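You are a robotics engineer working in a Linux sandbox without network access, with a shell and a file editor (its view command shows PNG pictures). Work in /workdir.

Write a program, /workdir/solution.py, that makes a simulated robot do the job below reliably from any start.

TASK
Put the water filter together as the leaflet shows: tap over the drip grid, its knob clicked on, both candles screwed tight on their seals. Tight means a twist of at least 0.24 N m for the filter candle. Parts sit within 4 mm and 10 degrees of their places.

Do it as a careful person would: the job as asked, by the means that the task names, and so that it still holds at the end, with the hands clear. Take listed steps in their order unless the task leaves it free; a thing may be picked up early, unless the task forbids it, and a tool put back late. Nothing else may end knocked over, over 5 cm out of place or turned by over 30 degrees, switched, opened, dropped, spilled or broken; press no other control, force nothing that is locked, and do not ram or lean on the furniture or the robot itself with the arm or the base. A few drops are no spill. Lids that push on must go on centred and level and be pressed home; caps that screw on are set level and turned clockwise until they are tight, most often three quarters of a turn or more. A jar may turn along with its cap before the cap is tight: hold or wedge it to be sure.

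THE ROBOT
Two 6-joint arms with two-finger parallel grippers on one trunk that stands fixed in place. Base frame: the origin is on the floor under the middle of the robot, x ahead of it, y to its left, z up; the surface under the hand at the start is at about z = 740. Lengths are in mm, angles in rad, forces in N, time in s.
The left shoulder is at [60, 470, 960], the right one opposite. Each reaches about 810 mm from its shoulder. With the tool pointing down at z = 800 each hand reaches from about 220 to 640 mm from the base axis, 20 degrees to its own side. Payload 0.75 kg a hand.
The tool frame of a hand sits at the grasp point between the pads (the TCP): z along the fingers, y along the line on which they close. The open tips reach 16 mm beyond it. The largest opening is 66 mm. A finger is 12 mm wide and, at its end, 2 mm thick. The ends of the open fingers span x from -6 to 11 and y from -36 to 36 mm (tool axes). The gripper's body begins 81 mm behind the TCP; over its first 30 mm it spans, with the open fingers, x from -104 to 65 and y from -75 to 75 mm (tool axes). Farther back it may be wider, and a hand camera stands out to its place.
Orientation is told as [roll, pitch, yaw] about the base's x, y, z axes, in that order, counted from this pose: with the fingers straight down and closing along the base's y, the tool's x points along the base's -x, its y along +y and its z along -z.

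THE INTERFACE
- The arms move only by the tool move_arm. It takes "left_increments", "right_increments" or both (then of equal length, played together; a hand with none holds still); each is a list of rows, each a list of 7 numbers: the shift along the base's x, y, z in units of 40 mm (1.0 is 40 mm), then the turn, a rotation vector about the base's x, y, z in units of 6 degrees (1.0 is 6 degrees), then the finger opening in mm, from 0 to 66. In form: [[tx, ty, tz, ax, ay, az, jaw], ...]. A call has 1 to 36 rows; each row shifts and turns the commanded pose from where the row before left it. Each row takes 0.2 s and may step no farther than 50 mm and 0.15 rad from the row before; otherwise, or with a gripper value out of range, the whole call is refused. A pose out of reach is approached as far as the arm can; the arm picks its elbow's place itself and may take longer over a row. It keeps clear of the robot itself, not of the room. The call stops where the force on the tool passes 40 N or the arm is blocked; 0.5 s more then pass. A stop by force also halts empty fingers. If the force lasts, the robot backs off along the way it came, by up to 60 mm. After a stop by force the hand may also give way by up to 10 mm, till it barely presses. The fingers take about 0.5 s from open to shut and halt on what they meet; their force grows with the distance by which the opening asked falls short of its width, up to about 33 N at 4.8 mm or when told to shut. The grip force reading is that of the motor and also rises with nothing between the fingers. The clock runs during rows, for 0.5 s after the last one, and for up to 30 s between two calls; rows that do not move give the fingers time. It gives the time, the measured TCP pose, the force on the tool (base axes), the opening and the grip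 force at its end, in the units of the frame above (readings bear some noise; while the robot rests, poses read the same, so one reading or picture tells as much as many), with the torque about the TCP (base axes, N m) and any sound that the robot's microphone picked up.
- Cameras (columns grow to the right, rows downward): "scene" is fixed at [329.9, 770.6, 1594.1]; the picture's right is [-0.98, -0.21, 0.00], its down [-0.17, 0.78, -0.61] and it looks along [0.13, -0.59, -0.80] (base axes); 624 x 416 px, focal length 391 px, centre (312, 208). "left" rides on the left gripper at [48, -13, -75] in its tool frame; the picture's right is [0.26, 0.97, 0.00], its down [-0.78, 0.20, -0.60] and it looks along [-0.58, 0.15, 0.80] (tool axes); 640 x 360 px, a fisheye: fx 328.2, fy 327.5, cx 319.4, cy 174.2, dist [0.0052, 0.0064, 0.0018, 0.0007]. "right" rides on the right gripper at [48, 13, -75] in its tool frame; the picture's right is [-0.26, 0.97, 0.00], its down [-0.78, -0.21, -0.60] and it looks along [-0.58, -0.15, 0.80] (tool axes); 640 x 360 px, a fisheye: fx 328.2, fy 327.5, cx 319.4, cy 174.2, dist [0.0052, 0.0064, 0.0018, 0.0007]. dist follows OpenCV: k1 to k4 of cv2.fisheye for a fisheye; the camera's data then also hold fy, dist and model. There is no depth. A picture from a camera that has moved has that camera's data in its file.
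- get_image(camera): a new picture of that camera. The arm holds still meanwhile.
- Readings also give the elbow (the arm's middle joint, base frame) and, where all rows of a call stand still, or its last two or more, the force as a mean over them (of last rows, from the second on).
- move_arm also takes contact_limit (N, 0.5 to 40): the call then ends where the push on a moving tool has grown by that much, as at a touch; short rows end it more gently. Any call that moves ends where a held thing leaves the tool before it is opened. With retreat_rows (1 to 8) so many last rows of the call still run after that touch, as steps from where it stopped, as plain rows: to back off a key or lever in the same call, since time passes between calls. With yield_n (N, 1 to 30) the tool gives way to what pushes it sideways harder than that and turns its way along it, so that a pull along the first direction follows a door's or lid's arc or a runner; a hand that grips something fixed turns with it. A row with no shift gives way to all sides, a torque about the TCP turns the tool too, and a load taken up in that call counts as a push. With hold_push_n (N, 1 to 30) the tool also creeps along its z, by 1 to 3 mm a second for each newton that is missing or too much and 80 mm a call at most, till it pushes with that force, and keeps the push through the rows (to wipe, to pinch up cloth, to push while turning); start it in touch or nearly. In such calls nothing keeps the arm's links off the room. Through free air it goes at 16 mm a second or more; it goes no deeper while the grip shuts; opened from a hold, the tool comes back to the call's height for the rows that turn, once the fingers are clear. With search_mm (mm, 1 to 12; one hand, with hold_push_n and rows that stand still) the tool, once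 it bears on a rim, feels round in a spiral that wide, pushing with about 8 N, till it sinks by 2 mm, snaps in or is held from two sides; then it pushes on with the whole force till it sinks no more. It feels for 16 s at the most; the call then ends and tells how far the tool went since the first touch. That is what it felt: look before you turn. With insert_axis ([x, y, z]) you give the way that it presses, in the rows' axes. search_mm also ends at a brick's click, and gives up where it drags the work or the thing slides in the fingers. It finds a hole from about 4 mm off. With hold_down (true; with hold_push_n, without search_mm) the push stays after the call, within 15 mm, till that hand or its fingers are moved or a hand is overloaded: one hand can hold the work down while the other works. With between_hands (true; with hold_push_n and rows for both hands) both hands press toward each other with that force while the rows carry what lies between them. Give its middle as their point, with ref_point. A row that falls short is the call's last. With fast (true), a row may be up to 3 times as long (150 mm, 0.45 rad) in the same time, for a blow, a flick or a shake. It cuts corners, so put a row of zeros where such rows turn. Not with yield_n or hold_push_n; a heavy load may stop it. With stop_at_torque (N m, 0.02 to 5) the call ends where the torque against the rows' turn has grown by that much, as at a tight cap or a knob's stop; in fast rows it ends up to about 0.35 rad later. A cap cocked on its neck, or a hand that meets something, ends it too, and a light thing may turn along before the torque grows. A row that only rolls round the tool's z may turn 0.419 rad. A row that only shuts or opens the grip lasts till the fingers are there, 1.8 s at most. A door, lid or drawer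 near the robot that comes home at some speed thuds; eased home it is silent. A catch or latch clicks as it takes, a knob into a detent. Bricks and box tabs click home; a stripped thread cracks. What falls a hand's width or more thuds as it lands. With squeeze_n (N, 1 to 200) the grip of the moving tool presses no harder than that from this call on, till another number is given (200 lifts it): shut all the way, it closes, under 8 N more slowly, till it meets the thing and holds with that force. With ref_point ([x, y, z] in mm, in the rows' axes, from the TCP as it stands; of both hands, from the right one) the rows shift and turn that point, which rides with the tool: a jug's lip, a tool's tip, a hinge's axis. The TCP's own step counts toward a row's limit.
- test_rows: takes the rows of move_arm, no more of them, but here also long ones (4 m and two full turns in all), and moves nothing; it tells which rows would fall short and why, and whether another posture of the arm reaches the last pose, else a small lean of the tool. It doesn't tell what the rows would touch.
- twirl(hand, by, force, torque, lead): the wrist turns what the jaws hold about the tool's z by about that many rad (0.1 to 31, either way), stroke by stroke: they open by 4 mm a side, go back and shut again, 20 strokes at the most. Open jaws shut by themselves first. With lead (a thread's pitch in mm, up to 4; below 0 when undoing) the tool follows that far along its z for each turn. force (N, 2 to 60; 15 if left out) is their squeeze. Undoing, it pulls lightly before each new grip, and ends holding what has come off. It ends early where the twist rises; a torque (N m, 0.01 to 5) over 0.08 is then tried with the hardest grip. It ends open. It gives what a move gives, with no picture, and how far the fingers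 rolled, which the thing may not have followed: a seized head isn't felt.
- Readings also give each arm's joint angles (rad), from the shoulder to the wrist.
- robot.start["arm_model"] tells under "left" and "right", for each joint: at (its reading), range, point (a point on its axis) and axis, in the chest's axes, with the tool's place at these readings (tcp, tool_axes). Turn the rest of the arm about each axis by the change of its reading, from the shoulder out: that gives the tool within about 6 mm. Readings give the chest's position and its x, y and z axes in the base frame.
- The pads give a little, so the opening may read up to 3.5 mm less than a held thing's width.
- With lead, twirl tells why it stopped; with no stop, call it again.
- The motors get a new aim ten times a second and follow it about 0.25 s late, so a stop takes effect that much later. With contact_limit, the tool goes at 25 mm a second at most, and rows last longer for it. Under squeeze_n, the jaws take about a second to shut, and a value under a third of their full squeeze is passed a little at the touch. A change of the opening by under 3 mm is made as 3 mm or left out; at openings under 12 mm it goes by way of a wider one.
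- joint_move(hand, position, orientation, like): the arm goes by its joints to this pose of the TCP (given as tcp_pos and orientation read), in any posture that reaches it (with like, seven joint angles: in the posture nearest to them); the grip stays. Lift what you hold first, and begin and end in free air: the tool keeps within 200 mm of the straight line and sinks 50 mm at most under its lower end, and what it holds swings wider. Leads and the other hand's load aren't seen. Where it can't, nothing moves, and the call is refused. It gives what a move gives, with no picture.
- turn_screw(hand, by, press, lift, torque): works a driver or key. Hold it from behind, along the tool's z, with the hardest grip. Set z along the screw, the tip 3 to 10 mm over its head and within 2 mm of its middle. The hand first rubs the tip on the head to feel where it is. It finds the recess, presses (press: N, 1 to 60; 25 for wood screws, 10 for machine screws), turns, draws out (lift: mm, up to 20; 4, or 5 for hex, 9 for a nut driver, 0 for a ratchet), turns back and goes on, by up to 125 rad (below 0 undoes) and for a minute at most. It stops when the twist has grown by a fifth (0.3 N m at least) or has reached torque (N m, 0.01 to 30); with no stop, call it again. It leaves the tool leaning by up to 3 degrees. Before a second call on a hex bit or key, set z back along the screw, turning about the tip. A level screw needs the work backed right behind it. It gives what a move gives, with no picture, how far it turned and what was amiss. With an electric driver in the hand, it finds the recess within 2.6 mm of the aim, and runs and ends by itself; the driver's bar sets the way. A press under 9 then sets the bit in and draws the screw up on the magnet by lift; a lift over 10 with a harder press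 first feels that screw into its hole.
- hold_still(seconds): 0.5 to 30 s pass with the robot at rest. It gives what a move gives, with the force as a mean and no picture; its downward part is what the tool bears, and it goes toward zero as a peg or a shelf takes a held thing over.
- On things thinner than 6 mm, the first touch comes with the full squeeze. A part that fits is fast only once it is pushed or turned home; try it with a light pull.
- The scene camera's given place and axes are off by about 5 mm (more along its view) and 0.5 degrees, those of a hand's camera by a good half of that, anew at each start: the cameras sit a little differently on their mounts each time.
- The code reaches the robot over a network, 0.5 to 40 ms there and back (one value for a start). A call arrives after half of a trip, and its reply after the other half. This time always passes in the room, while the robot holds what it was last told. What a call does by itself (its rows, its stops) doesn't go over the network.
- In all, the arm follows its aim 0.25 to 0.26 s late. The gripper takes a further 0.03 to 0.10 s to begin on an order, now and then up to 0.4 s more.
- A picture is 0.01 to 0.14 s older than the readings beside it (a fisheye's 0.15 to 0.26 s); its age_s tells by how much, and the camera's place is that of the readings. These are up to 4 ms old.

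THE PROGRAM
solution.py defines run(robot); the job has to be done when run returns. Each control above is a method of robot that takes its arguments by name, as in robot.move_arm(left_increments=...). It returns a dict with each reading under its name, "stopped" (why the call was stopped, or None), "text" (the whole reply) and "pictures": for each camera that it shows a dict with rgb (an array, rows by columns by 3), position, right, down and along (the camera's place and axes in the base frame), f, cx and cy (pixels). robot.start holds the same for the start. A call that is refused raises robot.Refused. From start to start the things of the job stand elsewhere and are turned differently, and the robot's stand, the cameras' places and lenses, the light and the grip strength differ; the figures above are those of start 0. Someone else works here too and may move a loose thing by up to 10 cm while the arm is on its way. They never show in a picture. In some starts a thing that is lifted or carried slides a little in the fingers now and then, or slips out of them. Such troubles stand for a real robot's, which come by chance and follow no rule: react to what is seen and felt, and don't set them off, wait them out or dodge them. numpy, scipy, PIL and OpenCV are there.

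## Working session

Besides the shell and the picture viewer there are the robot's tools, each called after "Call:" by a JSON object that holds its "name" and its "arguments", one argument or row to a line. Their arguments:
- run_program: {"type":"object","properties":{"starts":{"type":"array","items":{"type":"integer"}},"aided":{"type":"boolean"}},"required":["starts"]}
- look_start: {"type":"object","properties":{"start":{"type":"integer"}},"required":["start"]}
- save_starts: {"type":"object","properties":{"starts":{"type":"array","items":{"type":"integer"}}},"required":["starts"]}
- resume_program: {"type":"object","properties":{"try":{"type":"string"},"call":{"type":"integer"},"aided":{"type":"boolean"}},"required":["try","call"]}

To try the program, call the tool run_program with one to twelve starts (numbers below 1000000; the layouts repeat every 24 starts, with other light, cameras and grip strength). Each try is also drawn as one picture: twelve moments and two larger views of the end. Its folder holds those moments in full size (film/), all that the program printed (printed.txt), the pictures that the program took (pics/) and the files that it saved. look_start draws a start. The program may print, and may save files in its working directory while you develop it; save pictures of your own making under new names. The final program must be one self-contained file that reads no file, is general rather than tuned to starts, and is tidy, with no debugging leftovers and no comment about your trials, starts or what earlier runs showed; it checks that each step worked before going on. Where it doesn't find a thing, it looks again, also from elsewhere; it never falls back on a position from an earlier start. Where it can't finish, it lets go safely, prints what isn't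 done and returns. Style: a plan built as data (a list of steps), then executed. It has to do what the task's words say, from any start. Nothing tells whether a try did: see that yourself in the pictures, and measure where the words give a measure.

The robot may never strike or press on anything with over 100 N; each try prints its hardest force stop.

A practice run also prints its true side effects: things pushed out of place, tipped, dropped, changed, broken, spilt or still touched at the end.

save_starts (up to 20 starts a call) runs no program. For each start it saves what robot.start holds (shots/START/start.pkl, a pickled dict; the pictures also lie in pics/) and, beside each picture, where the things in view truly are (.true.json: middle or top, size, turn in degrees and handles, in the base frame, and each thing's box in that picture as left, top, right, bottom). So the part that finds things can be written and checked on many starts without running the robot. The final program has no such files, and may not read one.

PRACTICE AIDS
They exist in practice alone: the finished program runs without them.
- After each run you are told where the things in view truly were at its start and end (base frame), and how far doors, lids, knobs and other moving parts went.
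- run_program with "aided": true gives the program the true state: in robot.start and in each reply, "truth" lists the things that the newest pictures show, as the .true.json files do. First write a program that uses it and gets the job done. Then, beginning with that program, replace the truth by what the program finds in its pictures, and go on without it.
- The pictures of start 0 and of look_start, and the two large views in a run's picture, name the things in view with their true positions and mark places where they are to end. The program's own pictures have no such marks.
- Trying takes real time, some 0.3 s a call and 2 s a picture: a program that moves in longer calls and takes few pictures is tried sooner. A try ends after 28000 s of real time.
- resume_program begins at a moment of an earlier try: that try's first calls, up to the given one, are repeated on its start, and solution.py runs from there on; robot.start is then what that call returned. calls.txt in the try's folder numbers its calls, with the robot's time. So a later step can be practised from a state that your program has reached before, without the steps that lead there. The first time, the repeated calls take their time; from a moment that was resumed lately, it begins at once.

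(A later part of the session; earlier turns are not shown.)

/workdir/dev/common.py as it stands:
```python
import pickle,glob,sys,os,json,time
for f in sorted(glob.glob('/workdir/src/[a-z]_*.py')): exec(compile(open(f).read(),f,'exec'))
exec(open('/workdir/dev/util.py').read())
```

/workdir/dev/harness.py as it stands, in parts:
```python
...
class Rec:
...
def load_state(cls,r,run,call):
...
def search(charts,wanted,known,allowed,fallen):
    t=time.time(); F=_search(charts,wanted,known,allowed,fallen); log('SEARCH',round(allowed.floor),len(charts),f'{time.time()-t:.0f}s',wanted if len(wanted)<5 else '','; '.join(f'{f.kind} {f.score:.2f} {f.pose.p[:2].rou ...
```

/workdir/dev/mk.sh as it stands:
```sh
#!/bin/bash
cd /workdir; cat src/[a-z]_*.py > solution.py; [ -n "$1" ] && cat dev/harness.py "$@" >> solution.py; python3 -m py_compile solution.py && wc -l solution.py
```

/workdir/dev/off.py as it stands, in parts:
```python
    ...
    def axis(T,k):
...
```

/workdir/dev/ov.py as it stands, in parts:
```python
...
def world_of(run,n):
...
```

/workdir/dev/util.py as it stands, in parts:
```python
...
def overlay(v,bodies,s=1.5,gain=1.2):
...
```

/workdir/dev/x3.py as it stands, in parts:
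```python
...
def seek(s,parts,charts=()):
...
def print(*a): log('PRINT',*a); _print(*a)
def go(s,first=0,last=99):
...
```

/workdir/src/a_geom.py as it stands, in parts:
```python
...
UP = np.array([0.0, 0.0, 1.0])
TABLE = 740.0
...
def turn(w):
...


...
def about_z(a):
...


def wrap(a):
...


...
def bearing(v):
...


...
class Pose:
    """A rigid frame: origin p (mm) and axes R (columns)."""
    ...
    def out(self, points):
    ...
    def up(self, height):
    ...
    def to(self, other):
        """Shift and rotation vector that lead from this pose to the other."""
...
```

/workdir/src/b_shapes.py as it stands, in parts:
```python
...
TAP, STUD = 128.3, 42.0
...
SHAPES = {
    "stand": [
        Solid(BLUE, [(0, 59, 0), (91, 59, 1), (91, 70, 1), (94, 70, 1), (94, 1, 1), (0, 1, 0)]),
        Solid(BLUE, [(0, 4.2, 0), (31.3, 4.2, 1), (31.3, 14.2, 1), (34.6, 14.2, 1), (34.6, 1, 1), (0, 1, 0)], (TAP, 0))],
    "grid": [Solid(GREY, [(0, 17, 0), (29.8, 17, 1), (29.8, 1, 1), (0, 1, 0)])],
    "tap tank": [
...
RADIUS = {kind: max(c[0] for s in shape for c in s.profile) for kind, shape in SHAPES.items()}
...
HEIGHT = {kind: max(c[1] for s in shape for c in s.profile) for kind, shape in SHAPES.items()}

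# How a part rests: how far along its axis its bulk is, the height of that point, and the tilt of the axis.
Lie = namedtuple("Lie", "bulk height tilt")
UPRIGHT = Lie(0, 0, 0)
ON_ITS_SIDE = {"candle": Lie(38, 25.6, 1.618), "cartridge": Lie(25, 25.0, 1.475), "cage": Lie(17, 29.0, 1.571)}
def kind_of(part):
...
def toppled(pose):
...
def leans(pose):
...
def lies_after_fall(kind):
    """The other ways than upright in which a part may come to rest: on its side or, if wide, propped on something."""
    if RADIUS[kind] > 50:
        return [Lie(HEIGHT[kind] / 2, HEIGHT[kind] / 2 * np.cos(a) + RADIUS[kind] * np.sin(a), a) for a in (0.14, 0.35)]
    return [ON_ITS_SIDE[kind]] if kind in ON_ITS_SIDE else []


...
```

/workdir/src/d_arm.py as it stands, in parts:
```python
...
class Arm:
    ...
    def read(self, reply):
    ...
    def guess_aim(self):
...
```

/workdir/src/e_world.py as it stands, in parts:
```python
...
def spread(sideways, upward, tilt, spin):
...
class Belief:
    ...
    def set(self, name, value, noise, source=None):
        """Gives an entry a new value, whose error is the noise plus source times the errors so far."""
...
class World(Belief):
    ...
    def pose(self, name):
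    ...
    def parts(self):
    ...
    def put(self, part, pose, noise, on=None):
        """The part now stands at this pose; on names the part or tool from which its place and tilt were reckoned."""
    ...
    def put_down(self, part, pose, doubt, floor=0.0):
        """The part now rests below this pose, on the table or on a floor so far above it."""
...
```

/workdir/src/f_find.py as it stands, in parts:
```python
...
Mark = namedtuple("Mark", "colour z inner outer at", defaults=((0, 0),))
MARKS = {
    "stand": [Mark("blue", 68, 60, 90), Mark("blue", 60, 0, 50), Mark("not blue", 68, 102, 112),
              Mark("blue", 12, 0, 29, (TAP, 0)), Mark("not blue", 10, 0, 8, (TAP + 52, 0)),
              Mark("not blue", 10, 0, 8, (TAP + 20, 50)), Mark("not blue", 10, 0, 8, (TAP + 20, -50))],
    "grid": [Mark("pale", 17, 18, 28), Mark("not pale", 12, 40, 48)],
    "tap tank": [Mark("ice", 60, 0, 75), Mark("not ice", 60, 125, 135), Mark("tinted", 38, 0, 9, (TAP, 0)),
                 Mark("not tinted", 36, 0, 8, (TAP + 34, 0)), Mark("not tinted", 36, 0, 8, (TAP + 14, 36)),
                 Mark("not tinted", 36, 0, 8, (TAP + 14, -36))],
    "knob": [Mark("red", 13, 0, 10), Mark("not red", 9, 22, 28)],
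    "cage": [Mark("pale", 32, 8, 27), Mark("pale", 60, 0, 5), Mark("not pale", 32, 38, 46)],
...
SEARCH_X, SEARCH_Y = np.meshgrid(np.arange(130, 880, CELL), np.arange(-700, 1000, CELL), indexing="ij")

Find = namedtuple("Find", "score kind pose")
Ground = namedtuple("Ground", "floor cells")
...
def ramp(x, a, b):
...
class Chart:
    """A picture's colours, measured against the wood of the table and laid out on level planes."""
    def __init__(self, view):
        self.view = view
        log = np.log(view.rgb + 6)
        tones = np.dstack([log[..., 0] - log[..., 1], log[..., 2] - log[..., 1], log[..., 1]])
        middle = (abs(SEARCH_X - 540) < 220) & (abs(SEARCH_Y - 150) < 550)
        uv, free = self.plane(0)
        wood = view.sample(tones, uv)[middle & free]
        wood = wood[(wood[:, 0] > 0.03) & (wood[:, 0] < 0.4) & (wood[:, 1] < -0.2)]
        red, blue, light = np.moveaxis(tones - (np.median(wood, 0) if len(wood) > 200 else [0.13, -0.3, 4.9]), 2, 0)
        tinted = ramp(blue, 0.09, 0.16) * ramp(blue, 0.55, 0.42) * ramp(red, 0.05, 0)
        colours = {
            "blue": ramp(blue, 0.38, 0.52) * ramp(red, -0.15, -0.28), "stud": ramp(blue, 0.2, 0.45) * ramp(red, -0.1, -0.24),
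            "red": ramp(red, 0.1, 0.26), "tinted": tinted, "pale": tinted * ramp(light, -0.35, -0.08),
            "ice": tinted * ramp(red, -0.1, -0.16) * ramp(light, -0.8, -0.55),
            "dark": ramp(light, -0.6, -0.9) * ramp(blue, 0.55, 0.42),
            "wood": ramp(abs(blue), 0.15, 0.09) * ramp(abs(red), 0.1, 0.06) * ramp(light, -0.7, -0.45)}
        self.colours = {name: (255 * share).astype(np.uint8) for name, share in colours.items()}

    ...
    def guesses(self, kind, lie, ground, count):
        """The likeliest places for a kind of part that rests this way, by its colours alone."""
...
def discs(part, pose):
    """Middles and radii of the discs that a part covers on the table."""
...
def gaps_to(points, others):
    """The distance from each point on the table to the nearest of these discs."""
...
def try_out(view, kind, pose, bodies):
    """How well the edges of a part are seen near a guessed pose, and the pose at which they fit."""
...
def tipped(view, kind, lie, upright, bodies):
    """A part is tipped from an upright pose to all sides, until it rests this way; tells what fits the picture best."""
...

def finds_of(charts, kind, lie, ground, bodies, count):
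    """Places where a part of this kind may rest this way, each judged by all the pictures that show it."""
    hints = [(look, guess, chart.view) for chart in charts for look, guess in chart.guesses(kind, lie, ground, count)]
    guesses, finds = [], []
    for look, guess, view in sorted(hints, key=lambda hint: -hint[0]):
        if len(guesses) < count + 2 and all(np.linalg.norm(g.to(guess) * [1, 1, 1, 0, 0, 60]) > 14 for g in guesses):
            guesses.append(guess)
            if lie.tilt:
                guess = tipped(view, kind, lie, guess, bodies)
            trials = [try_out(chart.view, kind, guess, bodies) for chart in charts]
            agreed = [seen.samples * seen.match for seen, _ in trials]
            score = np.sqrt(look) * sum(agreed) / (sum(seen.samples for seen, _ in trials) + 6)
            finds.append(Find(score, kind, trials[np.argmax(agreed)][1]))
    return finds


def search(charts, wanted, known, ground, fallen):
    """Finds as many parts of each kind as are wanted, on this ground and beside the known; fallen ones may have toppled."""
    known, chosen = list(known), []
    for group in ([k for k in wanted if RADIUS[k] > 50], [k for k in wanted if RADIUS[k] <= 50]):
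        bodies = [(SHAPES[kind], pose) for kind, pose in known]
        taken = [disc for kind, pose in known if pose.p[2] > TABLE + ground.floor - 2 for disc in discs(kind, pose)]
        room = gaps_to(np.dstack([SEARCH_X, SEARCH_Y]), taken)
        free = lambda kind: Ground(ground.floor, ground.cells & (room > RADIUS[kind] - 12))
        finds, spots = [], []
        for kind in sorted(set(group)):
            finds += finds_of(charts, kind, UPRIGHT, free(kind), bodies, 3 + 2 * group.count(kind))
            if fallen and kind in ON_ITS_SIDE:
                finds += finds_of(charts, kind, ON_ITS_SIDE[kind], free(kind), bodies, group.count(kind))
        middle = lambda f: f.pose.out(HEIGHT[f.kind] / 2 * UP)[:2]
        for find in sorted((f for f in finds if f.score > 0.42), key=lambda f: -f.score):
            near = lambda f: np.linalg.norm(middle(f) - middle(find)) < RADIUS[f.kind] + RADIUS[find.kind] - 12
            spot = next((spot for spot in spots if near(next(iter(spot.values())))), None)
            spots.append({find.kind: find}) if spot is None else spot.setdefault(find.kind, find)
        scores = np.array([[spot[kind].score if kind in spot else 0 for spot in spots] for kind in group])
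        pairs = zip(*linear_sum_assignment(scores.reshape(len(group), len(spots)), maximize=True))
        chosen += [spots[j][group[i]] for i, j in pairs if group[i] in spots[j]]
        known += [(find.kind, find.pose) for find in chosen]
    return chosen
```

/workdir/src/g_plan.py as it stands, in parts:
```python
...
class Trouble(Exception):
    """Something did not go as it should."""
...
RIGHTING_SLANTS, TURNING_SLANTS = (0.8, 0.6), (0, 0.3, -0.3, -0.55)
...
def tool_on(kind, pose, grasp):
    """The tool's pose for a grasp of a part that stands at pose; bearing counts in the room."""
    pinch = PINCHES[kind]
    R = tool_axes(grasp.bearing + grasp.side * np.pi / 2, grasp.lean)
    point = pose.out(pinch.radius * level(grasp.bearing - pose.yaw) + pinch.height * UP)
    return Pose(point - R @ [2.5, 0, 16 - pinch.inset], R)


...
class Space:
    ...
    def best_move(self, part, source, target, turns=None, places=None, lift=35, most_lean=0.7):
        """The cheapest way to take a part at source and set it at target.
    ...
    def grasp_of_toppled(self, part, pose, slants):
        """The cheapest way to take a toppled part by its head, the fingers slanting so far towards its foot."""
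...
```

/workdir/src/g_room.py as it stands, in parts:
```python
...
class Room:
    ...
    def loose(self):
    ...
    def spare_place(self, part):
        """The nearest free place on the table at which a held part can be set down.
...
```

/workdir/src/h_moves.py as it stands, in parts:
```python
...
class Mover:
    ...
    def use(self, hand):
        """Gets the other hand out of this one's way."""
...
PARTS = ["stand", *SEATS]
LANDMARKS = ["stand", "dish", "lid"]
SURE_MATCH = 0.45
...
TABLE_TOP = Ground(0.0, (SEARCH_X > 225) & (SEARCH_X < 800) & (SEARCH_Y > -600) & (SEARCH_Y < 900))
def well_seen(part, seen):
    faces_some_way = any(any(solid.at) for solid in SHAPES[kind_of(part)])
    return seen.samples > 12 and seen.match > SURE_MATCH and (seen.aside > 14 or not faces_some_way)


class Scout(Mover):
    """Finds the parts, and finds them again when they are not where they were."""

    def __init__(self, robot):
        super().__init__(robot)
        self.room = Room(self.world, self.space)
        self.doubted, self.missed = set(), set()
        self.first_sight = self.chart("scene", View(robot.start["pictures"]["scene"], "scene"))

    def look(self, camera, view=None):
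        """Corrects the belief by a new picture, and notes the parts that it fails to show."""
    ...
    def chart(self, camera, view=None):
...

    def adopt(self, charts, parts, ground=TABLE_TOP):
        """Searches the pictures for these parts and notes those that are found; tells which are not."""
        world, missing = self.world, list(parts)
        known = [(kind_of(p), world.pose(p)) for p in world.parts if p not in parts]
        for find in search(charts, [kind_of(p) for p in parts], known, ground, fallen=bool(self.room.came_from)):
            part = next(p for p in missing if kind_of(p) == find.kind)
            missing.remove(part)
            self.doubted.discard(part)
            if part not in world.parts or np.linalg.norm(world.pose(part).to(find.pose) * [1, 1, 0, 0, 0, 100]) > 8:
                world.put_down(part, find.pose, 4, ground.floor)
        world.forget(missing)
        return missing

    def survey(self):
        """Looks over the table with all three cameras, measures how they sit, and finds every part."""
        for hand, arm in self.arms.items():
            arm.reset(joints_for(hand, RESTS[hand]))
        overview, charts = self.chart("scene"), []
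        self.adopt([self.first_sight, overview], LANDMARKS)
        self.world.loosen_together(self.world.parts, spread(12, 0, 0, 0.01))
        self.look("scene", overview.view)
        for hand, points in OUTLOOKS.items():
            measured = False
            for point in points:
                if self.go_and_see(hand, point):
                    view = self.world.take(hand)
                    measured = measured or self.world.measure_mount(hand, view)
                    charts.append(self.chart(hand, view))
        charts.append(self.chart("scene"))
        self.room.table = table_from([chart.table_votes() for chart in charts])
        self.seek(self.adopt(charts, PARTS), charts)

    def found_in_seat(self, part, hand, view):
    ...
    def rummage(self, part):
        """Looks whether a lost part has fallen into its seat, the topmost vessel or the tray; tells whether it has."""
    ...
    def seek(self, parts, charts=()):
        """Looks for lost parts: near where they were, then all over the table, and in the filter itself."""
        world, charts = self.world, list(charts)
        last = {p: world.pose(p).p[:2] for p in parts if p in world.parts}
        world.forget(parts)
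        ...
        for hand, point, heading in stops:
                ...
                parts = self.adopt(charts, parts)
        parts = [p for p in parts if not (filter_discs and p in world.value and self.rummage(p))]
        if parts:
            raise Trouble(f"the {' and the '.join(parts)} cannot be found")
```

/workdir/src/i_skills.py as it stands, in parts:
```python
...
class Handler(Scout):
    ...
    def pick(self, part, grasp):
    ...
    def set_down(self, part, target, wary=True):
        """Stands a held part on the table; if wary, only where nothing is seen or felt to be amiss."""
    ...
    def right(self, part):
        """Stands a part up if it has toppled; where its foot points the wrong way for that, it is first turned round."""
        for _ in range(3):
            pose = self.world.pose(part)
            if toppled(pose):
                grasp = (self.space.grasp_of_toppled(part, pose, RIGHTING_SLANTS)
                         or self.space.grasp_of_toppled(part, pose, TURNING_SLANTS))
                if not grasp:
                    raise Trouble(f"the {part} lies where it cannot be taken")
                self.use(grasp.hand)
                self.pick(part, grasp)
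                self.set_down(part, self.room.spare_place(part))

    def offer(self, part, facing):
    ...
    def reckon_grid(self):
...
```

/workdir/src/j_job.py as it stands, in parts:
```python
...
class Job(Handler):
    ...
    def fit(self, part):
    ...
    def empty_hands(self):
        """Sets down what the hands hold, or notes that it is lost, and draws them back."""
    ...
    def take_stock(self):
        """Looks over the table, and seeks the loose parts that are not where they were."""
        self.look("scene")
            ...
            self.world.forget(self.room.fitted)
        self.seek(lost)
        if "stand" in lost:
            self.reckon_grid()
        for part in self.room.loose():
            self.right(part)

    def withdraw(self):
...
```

View /tmp/ov.png

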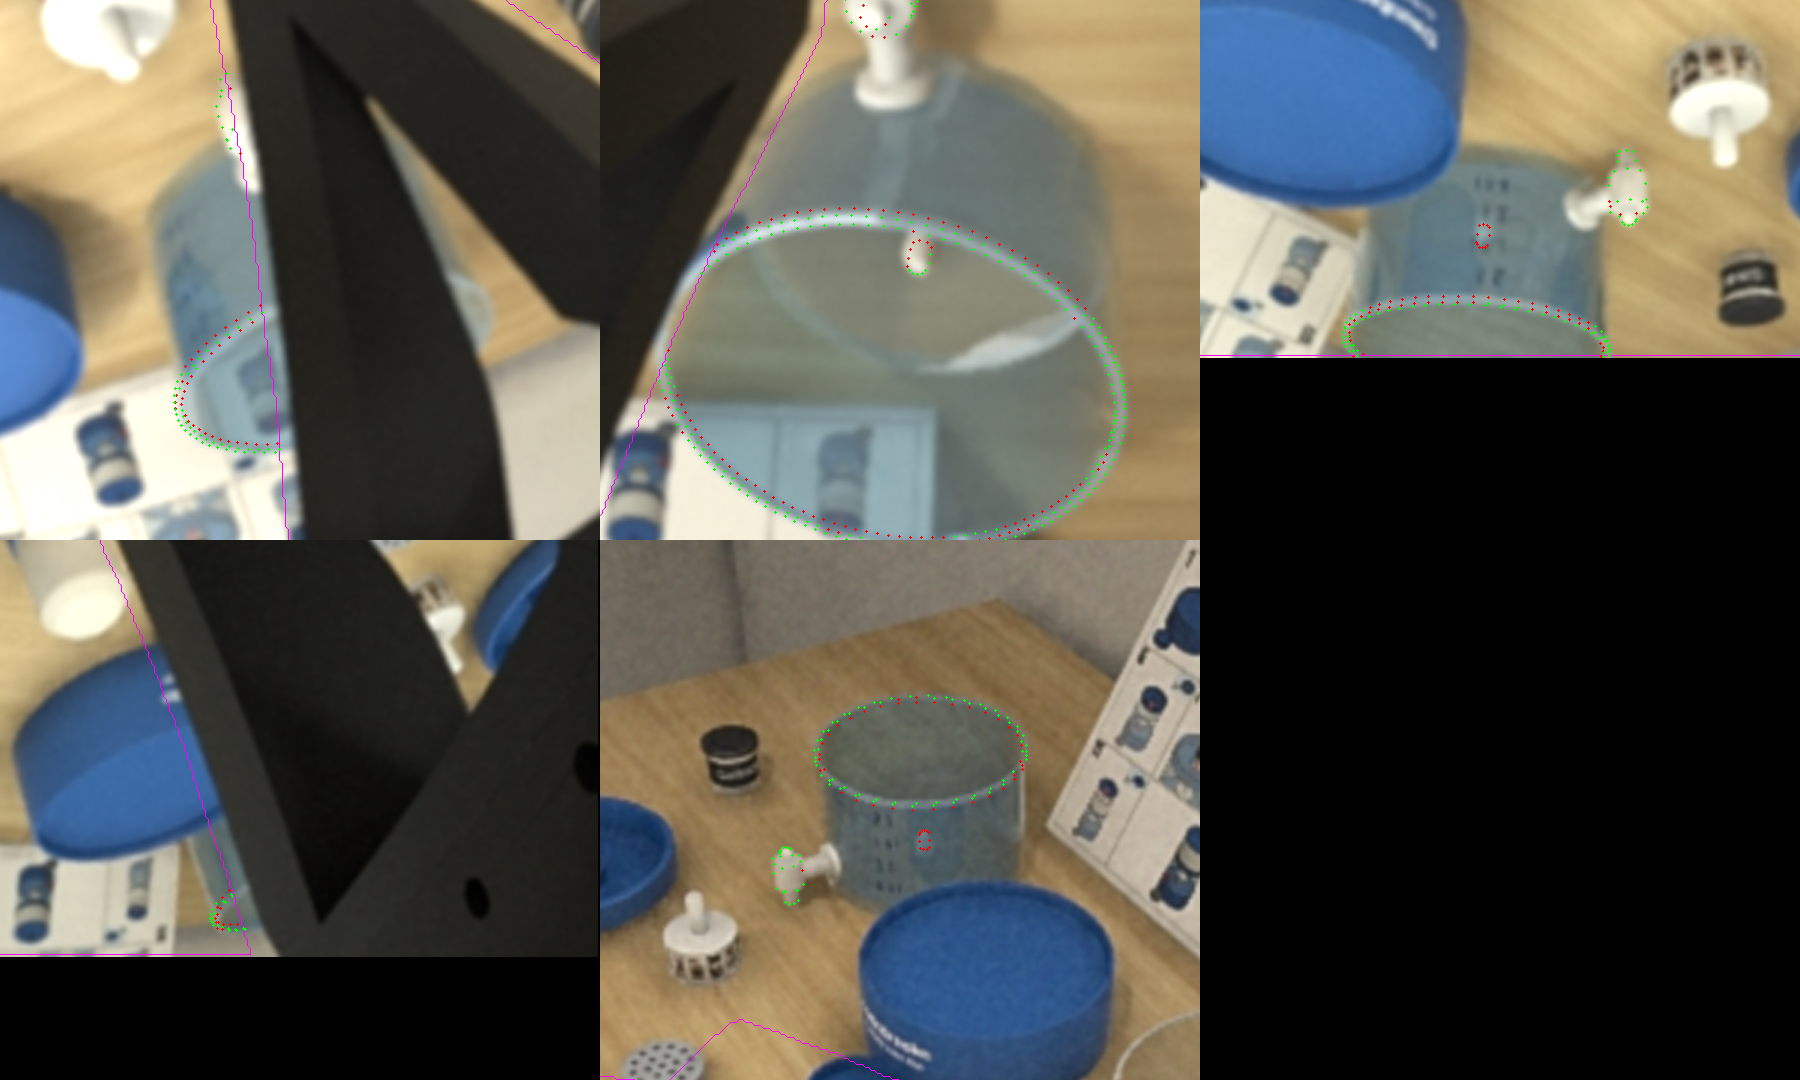

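```bash
cd /workdir; cat > dev/as3.py <<'E'
src=open('/workdir/dev/ov.py').read().split("if __name__")[0]; exec(src)
import re
M=Mark
SETS={'now':MARKS['tap tank'],
 'disc':[M("ice",60,0,75),M("not ice",60,125,135)],
 'two':[M("ice",8,0,75),M("ice",110,0,75),M("not ice",60,125,135)],
 'rings':[M("ice",8,0,80),M("ice",110,0,80),M("ice",60,60,82),M("not ice",60,125,135)],
 'two2':[M("ice",8,0,80),M("ice",110,0,80),M("not ice",8,115,125),M("not ice",110,110,120)],
 'three':[M("ice",8,0,80),M("ice",60,0,80),M("ice",110,0,80),M("not ice",60,110,120)],
}
kind='tap tank'
for run in sys.argv[1:]:
    run=os.path.basename(run)
    L=open(f'/workdir/runs/{run}/dev.txt').read().split('STEP 1')[0]
    ns=[int(n) for n in re.findall(r'look(\d+)',L)]
    W1,_,_=world_of(run,max(ns)+1); cs=[]
    for n in ns:
        if 4<=n<=10: W,v,d=world_of(run,n); W.fit(v); cs.append(Chart(v))
    P=W1.pose(kind); out=[]
    for name,ms in SETS.items():
        MARKS[kind]=ms
        hints=sorted([(l,g) for c in cs for l,g in c.guesses(kind,UPRIGHT,TABLE_TOP,5)],key=lambda h:-h[0]); G=[]
        for l,g in hints:
            if len(G)<7 and all(np.linalg.norm(h.to(g)*[1,1,1,0,0,60])>14 for _,h in G): G.append((l,g))
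        D=[np.linalg.norm((g.p-P.p)[:2])+(99*(abs(wrap(g.yaw-P.yaw))>0.3) if name=='now' else 0) for l,g in G]; i=int(np.argmin(D))
        out.append(f"{name} {D[i]:3.0f}/{i} {G[i][0]:.2f} n{sum(d<22 for d in D)}")
    print(run[9:],' | '.join(out),flush=True)
E
export OMP_NUM_THREADS=1; (python3 dev/as3.py runs/037_* runs/030_*  > /tmp/a1.txt &  python3 dev/as3.py runs/032_* runs/031_* > /tmp/a2.txt; wait); cat /tmp/a1.txt /tmp/a2.txt
```

```text
2020 now  19/2 0.88 n1 | disc   7/6 0.81 n1 | two  13/1 0.83 n2 | rings  13/2 0.80 n2 | two2   7/1 0.71 n3 | three  11/6 0.64 n2
2021 now   8/5 0.81 n1 | disc  31/0 0.88 n0 | two  11/1 0.82 n2 | rings   8/5 0.70 n3 | two2   6/1 0.66 n2 | three  13/0 0.78 n2
2022 now  12/4 0.85 n2 | disc  17/0 0.90 n1 | two   9/4 0.77 n2 | rings   1/4 0.73 n2 | two2  12/1 0.70 n2 | three   7/1 0.78 n2
2023 now   9/2 0.89 n2 | disc  10/3 0.85 n2 | two   6/3 0.78 n2 | rings   8/2 0.81 n2 | two2   5/0 0.75 n2 | three   2/2 0.75 n1
2024 now  12/0 0.94 n2 | disc  14/0 0.92 n1 | two  17/0 0.89 n1 | rings  17/0 0.85 n1 | two2  11/6 0.52 n2 | three  12/1 0.73 n1
2025 now  28/1 0.88 n0 | disc   4/5 0.81 n1 | two   6/0 0.79 n3 | rings   9/4 0.69 n2 | two2   7/1 0.70 n2 | three   4/0 0.75 n2
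2026 now  12/2 0.89 n2 | disc  24/3 0.86 n0 | two  13/3 0.78 n2 | rings  12/1 0.79 n2 | two2   6/1 0.70 n3 | three  13/1 0.79 n1
2027 now   9/1 0.89 n2 | disc  24/2 0.88 n0 | two   4/1 0.86 n3 | rings   6/1 0.83 n2 | two2  11/1 0.73 n3 | three   7/2 0.73 n2
2028 now   2/1 0.92 n1 | disc   9/3 0.88 n1 | two   6/1 0.80 n1 | rings   2/0 0.80 n2 | two2  17/2 0.64 n2 | three   2/0 0.74 n1
2029 now   5/0 0.88 n1 | disc  17/6 0.81 n1 | two   5/1 0.84 n2 | rings   3/1 0.82 n1 | two2   2/1 0.75 n2 | three  14/0 0.79 n1
2030 now  16/6 0.84 n2 | disc  17/4 0.83 n2 | two  14/0 0.80 n1 | rings  12/0 0.73 n2 | two2  15/2 0.63 n3 | three  19/0 0.74 n1
2031 now  12/4 0.85 n1 | disc  11/0 0.86 n1 | two   8/0 0.86 n2 | rings   5/0 0.83 n3 | two2   2/0 0.75 n1 | three   2/2 0.73 n3
200 now  12/6 0.84 n2 | disc  15/0 0.95 n1 | two  15/0 0.92 n2 | rings  15/0 0.86 n1 | two2   6/0 0.74 n2 | three   3/1 0.73 n1
201 now  10/0 0.89 n3 | disc  14/5 0.81 n1 | two   8/0 0.85 n3 | rings   5/0 0.84 n2 | two2   9/0 0.76 n1 | three   5/2 0.76 n2
202 now  13/2 0.88 n2 | disc  25/0 0.88 n0 | two  11/3 0.77 n2 | rings   6/4 0.68 n2 | two2   2/0 0.76 n2 | three   9/1 0.78 n1
203 now  28/0 0.90 n0 | disc  42/1 0.88 n0 | two   8/2 0.80 n2 | rings   9/2 0.80 n2 | two2   7/1 0.71 n2 | three   7/2 0.76 n2
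204 now   5/1 0.91 n1 | disc   6/2 0.87 n1 | two  13/1 0.77 n1 | rings   8/1 0.78 n2 | two2   9/4 0.62 n2 | three   2/0 0.73 n1
205 now   7/0 0.90 n1 | disc  13/5 0.81 n1 | two   5/0 0.86 n1 | rings   3/0 0.84 n1 | two2   3/0 0.76 n1 | three   1/2 0.73 n2
206 now  13/0 0.92 n1 | disc  24/0 0.91 n0 | two  17/0 0.81 n1 | rings  17/0 0.74 n3 | two2  12/3 0.62 n3 | three  16/4 0.65 n2
207 now  11/6 0.83 n2 | disc  21/0 0.87 n1 | two  11/0 0.85 n2 | rings   7/0 0.83 n3 | two2   4/0 0.74 n3 | three   4/1 0.73 n2
208 now  14/0 0.94 n2 | disc  15/0 0.92 n1 | two   9/2 0.77 n2 | rings   9/2 0.74 n2 | two2   6/1 0.72 n3 | three   4/1 0.74 n2
209 now  10/0 0.89 n1 | disc  12/3 0.83 n1 | two  11/0 0.86 n1 | rings   7/0 0.85 n2 | two2   1/0 0.76 n1 | three   5/2 0.76 n2
210 now   5/3 0.91 n2 | disc   9/4 0.87 n2 | two  19/0 0.87 n1 | rings  15/0 0.83 n1 | two2  19/0 0.76 n1 | three   9/0 0.78 n2
211 now   7/0 0.95 n2 | disc  10/0 0.93 n1 | two  16/0 0.90 n1 | rings  14/0 0.85 n1 | two2  13/4 0.64 n3 | three   2/1 0.75 n2
312 now   7/0 0.92 n2 | disc   7/2 0.88 n1 | two  10/1 0.84 n1 | rings   6/1 0.82 n2 | two2   3/0 0.76 n1 | three   3/2 0.74 n2
313 now  10/6 0.84 n2 | disc  30/4 0.85 n0 | two  11/3 0.77 n2 | rings   6/2 0.78 n2 | two2  10/0 0.76 n3 | three   5/1 0.79 n2
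314 now  16/0 0.91 n1 | disc  16/4 0.88 n1 | two  14/3 0.78 n2 | rings   8/3 0.77 n2 | two2  21/0 0.78 n1 | three   5/4 0.62 n2
315 now  14/2 0.88 n1 | disc  28/3 0.86 n0 | two  11/3 0.78 n2 | rings  16/2 0.78 n2 | two2  13/1 0.66 n2 | three  11/0 0.78 n2
316 now  16/0 0.89 n1 | disc  27/4 0.86 n0 | two   8/3 0.78 n2 | rings  15/2 0.80 n2 | two2   6/0 0.76 n2 | three   2/0 0.76 n1
317 now  23/3 0.87 n0 | disc  18/4 0.82 n1 | two  11/1 0.81 n2 | rings  11/1 0.80 n2 | two2   4/0 0.75 n1 | three   4/2 0.76 n2
318 now   9/4 0.83 n3 | disc  20/0 0.92 n2 | two   7/3 0.75 n4 | rings   2/2 0.74 n2 | two2  11/0 0.73 n2 | three   2/1 0.72 n2
319 now  12/1 0.89 n1 | disc  23/2 0.85 n0 | two   6/1 0.77 n1 | rings   2/4 0.68 n3 | two2  18/0 0.76 n1 | three   5/1 0.74 n2
320 now  11/2 0.88 n1 | disc   9/4 0.84 n1 | two  10/3 0.78 n2 | rings  16/0 0.82 n2 | two2  15/1 0.72 n3 | three   2/2 0.74 n2
321 now  15/4 0.83 n2 | disc  27/6 0.82 n0 | two  10/2 0.81 n2 | rings  11/5 0.70 n3 | two2   7/1 0.71 n2 | three  11/0 0.81 n2
322 now  12/3 0.87 n1 | disc  15/3 0.86 n1 | two  12/0 0.86 n1 | rings   8/0 0.84 n2 | two2   5/0 0.77 n2 | three   4/1 0.77 n1
323 now  10/0 0.95 n1 | disc  11/0 0.94 n1 | two  11/0 0.92 n1 | rings  11/0 0.87 n1 | two2   8/1 0.72 n2 | three   5/2 0.75 n2
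206 now  12/0 0.92 n2 | disc  21/0 0.91 n1 | two  16/0 0.81 n1 | rings  17/0 0.74 n2 | two2  10/3 0.62 n3 | three  14/1 0.72 n2
301 now  12/0 0.94 n2 | disc  13/0 0.92 n1 | two  15/0 0.87 n1 | rings  13/0 0.82 n1 | two2   5/1 0.70 n2 | three   3/0 0.76 n2
302 now  14/0 0.92 n1 | disc  25/4 0.85 n0 | two  13/0 0.81 n1 | rings   9/0 0.75 n1 | two2  14/3 0.61 n4 | three   9/0 0.74 n1
303 now   5/5 0.84 n1 | disc  31/0 0.86 n0 | two  10/1 0.84 n2 | rings   8/1 0.81 n3 | two2  12/2 0.66 n2 | three  12/0 0.79 n1
304 now  12/0 0.95 n2 | disc  13/0 0.93 n1 | two  10/2 0.77 n3 | rings   7/2 0.73 n2 | two2   9/1 0.72 n2 | three   4/1 0.73 n2
305 now  22/1 0.88 n0 | disc  25/5 0.83 n0 | two  13/1 0.84 n2 | rings  14/1 0.81 n2 | two2   4/0 0.76 n1 | three  15/0 0.80 n2
306 now  18/1 0.91 n1 | disc  16/5 0.87 n1 | two  16/1 0.85 n1 | rings  13/5 0.66 n2 | two2  21/2 0.64 n4 | three   6/5 0.63 n3
307 now   2/6 0.83 n2 | disc  15/1 0.88 n1 | two   7/3 0.78 n3 | rings   7/2 0.77 n2 | two2  13/3 0.66 n3 | three   8/0 0.79 n2
308 now  14/0 0.93 n3 | disc  16/0 0.92 n1 | two  17/2 0.77 n2 | rings   9/4 0.69 n2 | two2   9/2 0.64 n2 | three   2/1 0.75 n2
309 now  12/1 0.90 n1 | disc  21/5 0.83 n1 | two  12/0 0.85 n1 | rings   9/0 0.82 n2 | two2  20/1 0.65 n2 | three   2/2 0.75 n2
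310 now  15/3 0.84 n1 | disc  18/6 0.78 n2 | two  15/1 0.76 n1 | rings  19/0 0.78 n1 | two2  14/0 0.71 n1 | three   2/0 0.73 n1
311 now  10/0 0.94 n2 | disc  14/1 0.92 n1 | two  15/0 0.88 n2 | rings  14/0 0.83 n1 | two2  18/1 0.71 n2 | three   4/1 0.74 n2
```

```bash
cd /workdir; for d in runs/03[0-27]_* runs/02[45]*; do grep -h "look3 " $d/dev.txt | head -1 | grep -o "stand:[0-9/.a]*" ; done | sed 's/.*\/a/a/' | sort | uniq -c; for d in runs/03[0-27]_* runs/02[45]*; do grep -h "SEARCH 0 2" $d/dev.txt | head -1 | grep -o "\(stand\|dish\|lid\) 0\.[0-9]*" | awk '{printf "%s ",$1} END{print ""}' ; done | sort | uniq -c
```

```text
      1 a10
      3 a13
      1 a14
      1 a16
      3 a18
      9 a19
      4 a20
      6 a21
      3 a22
      5 a23
      1 a24
      3 a25
      1 a38
      1 a39
      1 a40
      1 a43
      2 a48
      3 a49
      1 a51
      3 a54
      1 a55
      1 a58
      1 a59
      1 a61
      1 a8
      1 stand:28/0.55
      1 stand:52/0.63
      1 stand:63/0.65
      1 stand:81/0.59
      1 stand:81/0.60
     13 
      7 lid 
      1 stand dish 
     46 stand dish lid 
      1 stand lid 
```

```bash
cd /workdir; python3 - <<'E'
import re
def sub(f,a,b):
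    s=open(f).read(); assert s.count(a)==1,(f,a,s.count(a)); open(f,'w').write(s.replace(a,b))
B,F='src/b_shapes.py','src/f_find.py'
sub(B,'''# How a part rests: how far along its axis its bulk is, the height of that point, and the tilt of the axis.
Lie = namedtuple("Lie", "bulk height tilt")
''','''FACING_KINDS = [kind for kind, shape in SHAPES.items() if any(any(solid.at) for solid in shape)]

# How a part rests: how far along its axis its bulk is, the height of that point, the tilt of the axis, and how far
# it may seem to reach over other parts.
Lie = namedtuple("Lie", "bulk height tilt overlap", defaults=(12,))
''')
sub(B,'''    if RADIUS[kind] > 50:
        return [Lie(HEIGHT[kind] / 2, HEIGHT[kind] / 2 * np.cos(a) + RADIUS[kind] * np.sin(a), a) for a in (0.14, 0.35)]
''','''    radius, half = RADIUS[kind], HEIGHT[kind] / 2
    if radius > 50:
        return [Lie(half, half * np.cos(tilt) + radius * np.sin(tilt), tilt, radius + 31) for tilt in (0.14, 0.35)]
''')
sub(F,'''    "tap tank": [Mark("ice", 60, 0, 75), Mark("not ice", 60, 125, 135), Mark("tinted", 38, 0, 9, (TAP, 0)),
                 Mark("not tinted", 36, 0, 8, (TAP + 34, 0)), Mark("not tinted", 36, 0, 8, (TAP + 14, 36)),
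                 Mark("not tinted", 36, 0, 8, (TAP + 14, -36))],
''','''    "tap tank": [Mark("ice", 8, 0, 80), Mark("ice", 110, 0, 80), Mark("ice", 60, 60, 82), Mark("not ice", 60, 125, 135)],
''')
sub(F,'''"red": ramp(red, 0.1, 0.26), "tinted": tinted, "pale"''','''"red": ramp(red, 0.1, 0.26), "pale"''')
sub(F,'''Find = namedtuple("Find", "score kind pose")''','''Find = namedtuple("Find", "score kind pose aside")''')
s=open(F).read()
i=s.index('def finds_of(')
j=s.index('        middle = lambda f: f.pose.out(')
s=s[:i]+'''def weigh(charts, kind, pose, bodies):
    """How well all the pictures show a part near this pose."""
    trials = [try_out(chart.view, kind, pose, bodies) for chart in charts]
    samples, matches, asides = np.array([seen for seen, _ in trials]).T
    return Find(samples @ matches / (samples.sum() + 6), kind, trials[np.argmax(samples * matches)][1], asides.sum())


def finds_of(charts, kind, lie, ground, bodies, count):
    """Places where a part of this kind may rest this way, each judged by its colours and its edges."""
    hints = [(look, guess, chart.view) for chart in charts for look, guess in chart.guesses(kind, lie, ground, count)]
    guesses, finds = [], []
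    for look, guess, view in sorted(hints, key=lambda hint: -hint[0]):
        if len(guesses) < count + 2 and all(np.linalg.norm(g.to(guess) * [1, 1, 1, 0, 0, 60]) > 14 for g in guesses):
            guesses.append(guess)
            find = weigh(charts, kind, tipped(view, kind, lie, guess, bodies) if lie.tilt else guess, bodies)
            finds.append(find._replace(score=np.sqrt(look) * find.score * (0.9 if leans(find.pose) else 1)))
    return finds


def faced(charts, find, bodies):
    """Turns a part about its axis to where the pictures show most of its tray, tap or studs."""
    poses = [find.pose @ Pose(R=about_z(k * np.pi / 14)) for k in range(28)]
    sweep = [[try_out(chart.view, find.kind, pose, bodies) for chart in charts] for pose in poses]
    trials = max(sweep, key=lambda trials: sum(seen.aside for seen, _ in trials))
    return weigh(charts, find.kind, max(trials, key=lambda trial: trial[0].aside)[1], bodies)


def search(charts, wanted, known, ground, fallen):
    """Finds as many parts of each kind as are wanted, on this ground and beside the known; some may have fallen."""
    known, chosen = list(known), []
    for group in ([k for k in wanted if RADIUS[k] > 50], [k for k in wanted if RADIUS[k] <= 50]):
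        bodies = [(SHAPES[kind], pose) for kind, pose in known]
        taken = [disc for kind, pose in known if pose.p[2] > TABLE + ground.floor - 2 for disc in discs(kind, pose)]
        room = gaps_to(np.dstack([SEARCH_X, SEARCH_Y]), taken)
        finds, spots = [], []
        for kind in sorted(set(group)):
            found, count = [], group.count(kind)
            for lie in [UPRIGHT] + lies_after_fall(kind) * (kind in fallen):
                free = Ground(ground.floor, ground.cells & (room > RADIUS[kind] - lie.overlap))
                found += finds_of(charts, kind, lie, free, bodies, count if lie.tilt else 3 + 2 * count)
            finds += [faced(charts, max(found, key=lambda f: f.score), bodies)] if found and kind in FACING_KINDS else found
'''+s[j:]
open(F,'w').write(s)
H='src/h_moves.py'
sub(H,'''    faces_some_way = any(any(solid.at) for solid in SHAPES[kind_of(part)])
    return seen.samples > 12 and seen.match > SURE_MATCH and (seen.aside > 14 or not faces_some_way)
''','''    return seen.samples > 12 and seen.match > SURE_MATCH and (seen.aside > 14 or part not in FACING_KINDS)
''')
sub(H,'''    def adopt(self, charts, parts, ground=TABLE_TOP):
        """Searches the pictures for these parts and notes those that are found; tells which are not."""
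        world, missing = self.world, list(parts)
        known = [(kind_of(p), world.pose(p)) for p in world.parts if p not in parts]
        for find in search(charts, [kind_of(p) for p in parts], known, ground, fallen=bool(self.room.came_from)):
            part = next(p for p in missing if kind_of(p) == find.kind)
            missing.remove(part)
            self.doubted.discard(part)
            if part not in world.parts or''','''    def adopt(self, charts, parts, ground=TABLE_TOP, least_aside=24):
        """Searches the pictures for these parts and notes those that are found; tells which are not."""
        world, missing, lifted = self.world, list(parts), self.room.came_from
        known = [(kind_of(p), world.pose(p)) for p in world.parts if p not in parts]
        fallen = [*lifted, *ON_ITS_SIDE] if lifted else []
        for find in search(charts, [kind_of(p) for p in parts], known, ground, fallen):
            if find.kind in FACING_KINDS and find.aside < least_aside:
                continue
            part = next(p for p in missing if kind_of(p) == find.kind)
            missing.remove(part)
            self.doubted.discard(part)
            if leans(find.pose) and part in fallen:
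                world.put(part, find.pose, spread(4, 3, 0.03, 0.06))
            elif part not in world.parts or''')
sub(H,'''self.adopt([self.first_sight, overview], LANDMARKS)''','''self.adopt([self.first_sight, overview], LANDMARKS, least_aside=0)''')
E
cat > dev/ly.py <<'E'
src=open('/workdir/dev/ov.py').read().split("if __name__")[0]; exec(src)
run=sys.argv[1]; kind=sys.argv[2]; charts=[]
for n in sys.argv[3:]:
    W,v,d=world_of(run,n); W.fit(v); charts.append(Chart(v))
known=[(kind_of(p),W.pose(p)) for p in W.parts if p!=kind]
print([(t['name'],t['centre'],t['yaw'],t['tilt']) for t in d['truth'] or [] if NAMES.get(t['name'])==kind])
show=lambda f:'%.2f a%.0f '%(f.score,f.aside)+str(f.pose.out([0,0,HEIGHT[kind]/2]).round(1))+' yaw %.0f tilt %.2f head %.0f low %.1f'%(np.degrees(f.pose.yaw),f.pose.tilt,np.degrees(bearing(f.pose.R[:,2])),f.pose.p[2]-RADIUS[kind]*np.sin(f.pose.tilt))
_fo=finds_of
def finds_of(charts,kind,lie,*a):
    r=_fo(charts,kind,lie,*a)
    for f in sorted(r,key=lambda f:-f.score)[:2]: print('  lie %.2f'%lie.tilt,show(f))
    return r
t=time.time(); F=search(charts,[kind],known,TABLE_TOP,[kind]); print('t %.0f'%(time.time()-t),[show(f) for f in F])
ims=[cv2.resize(overlay(c.view,[(SHAPES[f.kind],f.pose) for f in F],s=1.5,gain=1.4),(960,540)) for c in charts[:2]]
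cv2.imwrite('/tmp/ov.png',np.vstack(ims))
E
export OMP_NUM_THREADS=1; (python3 dev/ly.py 037_start2027 "tap tank" 65 66;  python3 dev/ly.py 037_start2027 "tap tank" 73 74; python3 dev/ly.py 037_start2027 "tap tank" 74 ) > /tmp/a1.txt &  (python3 dev/ly.py 037_start2027 "tap tank" 65 66 67 68; python3 dev/ly.py 037_start2027 "tap tank" 67 68) > /tmp/a2.txt; wait; cat /tmp/a1.txt /tmp/a2.txt
```

```text
[('tap tank', [466.0, 107.0, 813.0], -84.0, 8)]
  lie 0.00 0.37 a0 [502.8 100.2 794.8] yaw 1 tilt 0.01 head -37 low 735.2
  lie 0.00 0.36 a0 [502.1 100.6 795.5] yaw 3 tilt 0.02 head -5 low 735.0
  lie 0.14 0.46 a0 [495.  110.8 811.1] yaw 2 tilt 0.14 head 0 low 741.2
  lie 0.14 0.44 a0 [494.9 110.9 811.2] yaw -12 tilt 0.14 head 0 low 741.2
  lie 0.35 0.43 a0 [494.9 110.8 811.1] yaw -11 tilt 0.14 head 1 low 741.2
  lie 0.35 0.42 a0 [495.4 110.7 810.5] yaw 3 tilt 0.13 head 0 low 741.4
t 13 ['0.56 a16 [494.9 110.9 811.1] yaw -173 tilt 0.14 head 0 low 741.2']
[('tap tank', [466.0, 107.0, 813.0], -84.0, 8)]
  lie 0.00 0.31 a0 [505.  117.6 798.1] yaw -0 tilt 0.01 head 4 low 738.3
  lie 0.00 0.23 a0 [509.7  94.7 797.5] yaw -1 tilt 0.01 head -13 low 738.5
  lie 0.14 0.46 a0 [495.5 110.1 809.9] yaw -14 tilt 0.13 head -3 low 740.1
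  lie 0.14 0.43 a0 [495.6 110.1 809.9] yaw 5 tilt 0.13 head -3 low 740.2
  lie 0.35 0.44 a0 [496.7 111.3 809. ] yaw -11 tilt 0.13 head -4 low 739.3
  lie 0.35 0.43 a6 [495.7 110.2 809.7] yaw -15 tilt 0.13 head -3 low 740.0
t 12 ['0.58 a47 [495.6 110.1 809.9] yaw -173 tilt 0.13 head -2 low 740.1']
[('tap tank', [466.0, 107.0, 813.0], -84.0, 8)]
  lie 0.00 0.37 a0 [503.  101.3 799. ] yaw 4 tilt 0.00 head 67 low 740.3
  lie 0.00 0.35 a0 [509.7  94.7 797.5] yaw -1 tilt 0.01 head -13 low 738.5
  lie 0.14 0.42 a0 [496.7 109.2 809.2] yaw -15 tilt 0.12 head 0 low 740.4
  lie 0.35 0.40 a0 [491.1 116.6 816. ] yaw -11 tilt 0.15 head -2 low 745.1
t 4 ['0.53 a15 [498.1 105.9 806.3] yaw -173 tilt 0.12 head 3 low 737.6']
[('tap tank', [466.0, 107.0, 813.0], -84.0, 8)]
  lie 0.00 0.35 a0 [502.8 100.2 794.8] yaw 1 tilt 0.01 head -37 low 735.2
  lie 0.00 0.34 a7 [502.1 100.6 795.5] yaw 3 tilt 0.02 head -5 low 735.0
  lie 0.14 0.45 a0 [495.  110.8 811.1] yaw 2 tilt 0.14 head 0 low 741.2
  lie 0.14 0.43 a6 [494.9 110.9 811.2] yaw -12 tilt 0.14 head 0 low 741.2
  lie 0.35 0.43 a0 [494.9 110.8 811.1] yaw -11 tilt 0.14 head 1 low 741.2
  lie 0.35 0.42 a9 [494.9 110.8 811.1] yaw 13 tilt 0.14 head 1 low 741.2
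t 22 ['0.56 a46 [494.9 110.9 811.1] yaw -174 tilt 0.14 head 0 low 741.2']
[('tap tank', [466.0, 107.0, 813.0], -84.0, 8)]
  lie 0.00 0.30 a0 [523.7  87.2 799.8] yaw 5 tilt 0.01 head 138 low 740.5
  lie 0.00 0.30 a0 [500.3 113.8 799.2] yaw 7 tilt 0.01 head -163 low 740.1
  lie 0.14 0.41 a9 [494.2 111.  810.6] yaw 16 tilt 0.14 head -3 low 740.2
  lie 0.35 0.40 a9 [494.2 111.  810.5] yaw 16 tilt 0.14 head -3 low 740.2
  lie 0.35 0.39 a0 [494.4 111.2 810.6] yaw -11 tilt 0.14 head -3 low 740.4
t 11 ['0.54 a30 [495.5 109.9 809.7] yaw -174 tilt 0.14 head -2 low 739.6']
```

```bash
cd /workdir; python3 - <<'E'
def sub(f,a,b):
    s=open(f).read(); assert s.count(a)==1,(f,a,s.count(a)); open(f,'w').write(s.replace(a,b))
G,H,I,J='src/g_plan.py','src/h_moves.py','src/i_skills.py','src/j_job.py'
sub(G,'''grasp.lean)
    point = pose.out(pinch.radius''','''grasp.lean)
    if leans(pose):
        R = turn(np.cross(UP, pose.R[:, 2])) @ R
    point = pose.out(pinch.radius''')
sub(H,'''        self.seek(self.adopt(charts, PARTS), charts)
''','''        complain_of(self.seek(self.adopt(charts, PARTS), charts))
''')
sub(H,'''        """Looks for lost parts: near where they were, then all over the table, and in the filter itself."""''',
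'''        """Looks for lost parts near where they were, all over the table, and in the filter; tells which stay lost."""''')
sub(H,'''        parts = [p for p in parts if not (filter_discs and p in world.value and self.rummage(p))]
        if parts:
            raise Trouble(f"the {' and the '.join(parts)} cannot be found")
''','''        return [p for p in parts if not (filter_discs and p in world.value and self.rummage(p))]
''')
sub(H,'''class Scout(Mover):''','''def complain_of(missing):
    if missing:
        raise Trouble(f"the {' and the '.join(missing)} cannot be found")


class Scout(Mover):''')
sub(I,'''        for part in self.room.loose():
            if part in self.doubted - self.missed and not self.world.holder[part]:''','''        for part, holder in self.world.holder.items():
            if part in self.doubted - self.missed and part in self.room.loose() and not holder:''')
sub(I,'''        """Stands a part up if it has toppled; where its foot points the wrong way for that, it is first turned round."""
        for _ in range(3):
            pose = self.world.pose(part)
            if toppled(pose):
                grasp = (self.space.grasp_of_toppled(part, pose, RIGHTING_SLANTS)
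                         or self.space.grasp_of_toppled(part, pose, TURNING_SLANTS))
                if not grasp:
                    raise Trouble(f"the {part} lies where it cannot be taken")
                self.use(grasp.hand)
                self.pick(part, grasp)
                self.set_down(part, self.room.spare_place(part))
''','''        """Stands a part up if it leans or has toppled; if its foot points the wrong way, it is first turned round."""
        for _ in range(3):
            pose, space = self.world.pose(part), self.space
            if toppled(pose):
                grasp = space.grasp_of_toppled(part, pose, RIGHTING_SLANTS) or space.grasp_of_toppled(part, pose, TURNING_SLANTS)
            elif leans(pose):
                grasp = space.best_move(part, pose, pose).grasp
            else:
                return
            if not grasp:
                raise Trouble(f"the {part} lies where it cannot be taken")
            self.use(grasp.hand)
            self.pick(part, grasp)
            self.set_down(part, self.room.spare_place(part))
''')
sub(J,'''        """Looks over the table, and seeks the loose parts that are not where they were."""''','''        """Looks over the table, seeks the loose parts that are not where they were, and stands fallen ones up."""''')
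sub(J,'''        self.seek(lost)
        if "stand" in lost:
            self.reckon_grid()
        for part in self.room.loose():
            self.right(part)
''','''        missing = self.seek(lost)
        if "stand" in lost and "stand" not in missing:
            self.reckon_grid()
        for part in self.room.loose():
            if part not in missing:
                self.right(part)
        complain_of(missing)
''')
sub('dev/x3.py',"{f.pose.yaw:.2f} tilt","{f.pose.yaw:.2f} a{f.aside:.0f} tilt")
E
grep -n "STATE" runs/037_start2027/dev.txt; sed -n 185,197p runs/037_start2027/calls.txt | cut -c1-150
cat > dev/r.py <<'E'
def run(robot):
    s=load_state(Job,Rec(robot),'037_start2027',150); Rec.n=195
    for a in s.arms.values(): a.read(robot.start); a.guess_aim()
    s.room.came_from['tap tank']=np.array([620.,280,740]); s.world.put_down('tap tank',Pose([560,60,740],s.world.pose('tap tank').R),10); s.doubted.add('tap tank')
    s.empty_hands(); s.withdraw()
    go(s,3,8)
E
dev/mk.sh dev/x3.py dev/r.py
```

```text
22: 197 #18 === STATE 18 before step 1
57: 258 #42 === STATE 42 before step 2
158: 536 #150 === STATE 150 before step 3
185 409.9 s move_arm
186 411.9 s move_arm
187 411.9 s get_image
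188 416.9 s move_arm
189 418.6 s move_arm
190 420.3 s move_arm
191 422.2 s move_arm
192 425.1 s move_arm
193 431.8 s move_arm
194 432.5 s joint_move
195 433.2 s joint_move
196 433.2 s get_image
197 439.8 s move_arm
2446 solution.pyTraceback (most recent call last):
  File "<stdin>", line 68, in <module>
  File "<stdin>", line 2, in sub
AssertionError: ('dev/x3.py', '{f.pose.yaw:.2f} tilt', 0)
```

```bash
cd /workdir; grep -ln "f.pose.yaw" dev/*.py; sed -i 's/{f.pose.yaw:.2f} tilt/{f.pose.yaw:.2f} a{f.aside:.0f} tilt/' dev/harness.py dev/x3.py; grep -c "f.aside" dev/harness.py dev/x3.py; dev/mk.sh dev/x3.py dev/r.py; grep -n "def search\|_search" dev/harness.py dev/x3.py | cut -c1-260
```

```text
dev/harness.py
dev/lm.py
dev/lm2.py
dev/ly.py
dev/mem.py
dev/harness.py:1
dev/x3.py:0
2446 solution.py
dev/harness.py:81:_search=search
dev/harness.py:82:def search(charts,wanted,known,allowed,fallen):
dev/harness.py:83:    t=time.time(); F=_search(charts,wanted,known,allowed,fallen); log('SEARCH',round(allowed.floor),len(charts),f'{time.time()-t:.0f}s',wanted if len(wanted)<5 else '','; '.join(f'{f.kind} {f.score:.2f} {f.pose.p[:2].round()} {f.pose.yaw:.2f}
```

Call:
{"name": "resume_program", "arguments": {
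  "try": "037_start2027",
  "call": 195,
  "aided": true
}}

```text
start 2027: the program ran to its end; ended at 740 s after 128 calls; force stops 0; side effects: none; picture: runs/038_start2027/film.png
truly, at the start (base frame, mm): filter stand middle [564.0, 60.0, 776.0], turned -87.0 degrees; drip grid middle [370.0, 124.0, 749.0], turned 112.0 degrees; tap tank middle [668.0, 315.0, 799.0], turned -92.0 degrees; stone cage middle [475.0, 273.0, 774.0], turned 71.0 degrees; middle dish middle [421.0, 480.0, 756.0], turned 106.0 degrees; carbon cartridge middle [700.0, 522.0, 765.0], turned 111.0 degrees; candle tank middle [679.0, -154.0, 788.0], turned -94.0 degrees; filter lid middle [422.0, -261.0, 762.0], turned 91.0 degrees; rubber seal middle [352.0, 8.0, 744.0], turned 69.0 degrees; rubber seal middle [375.0, -100.0, 744.0], turned 62.0 degrees; tap knob middle [384.0, 239.0, 749.0], turned 109.0 degrees; filter candle middle [450.0, -106.0, 776.0], turned 77.0 degrees; filter candle middle [574.0, -324.0, 776.0], turned 85.0 degrees
truly, at the end (base frame, mm): filter stand middle [342.0, -134.0, 776.0], turned -88.0 degrees; drip grid middle [247.0, -137.0, 755.0], turned 126.0 degrees; tap tank middle [350.0, -133.0, 861.0], turned -90.0 degrees; stone cage middle [375.0, -133.0, 848.0], turned 71.0 degrees; middle dish middle [421.0, 480.0, 756.0], turned 106.0 degrees; carbon cartridge middle [700.0, 522.0, 765.0], turned 111.0 degrees; candle tank middle [679.0, -154.0, 788.0], turned -94.0 degrees; filter lid middle [407.0, -367.0, 762.0], turned 91.0 degrees; rubber seal middle [362.0, -514.0, 744.0], turned 69.0 degrees; rubber seal middle [558.0, -425.0, 744.0], turned 48.0 degrees; tap knob middle [248.0, -133.0, 859.0], turned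 157.0 degrees; filter candle middle [554.0, -237.0, 776.0], turned 78.0 degrees; filter candle middle [574.0, -324.0, 776.0], turned 85.0 degrees
```

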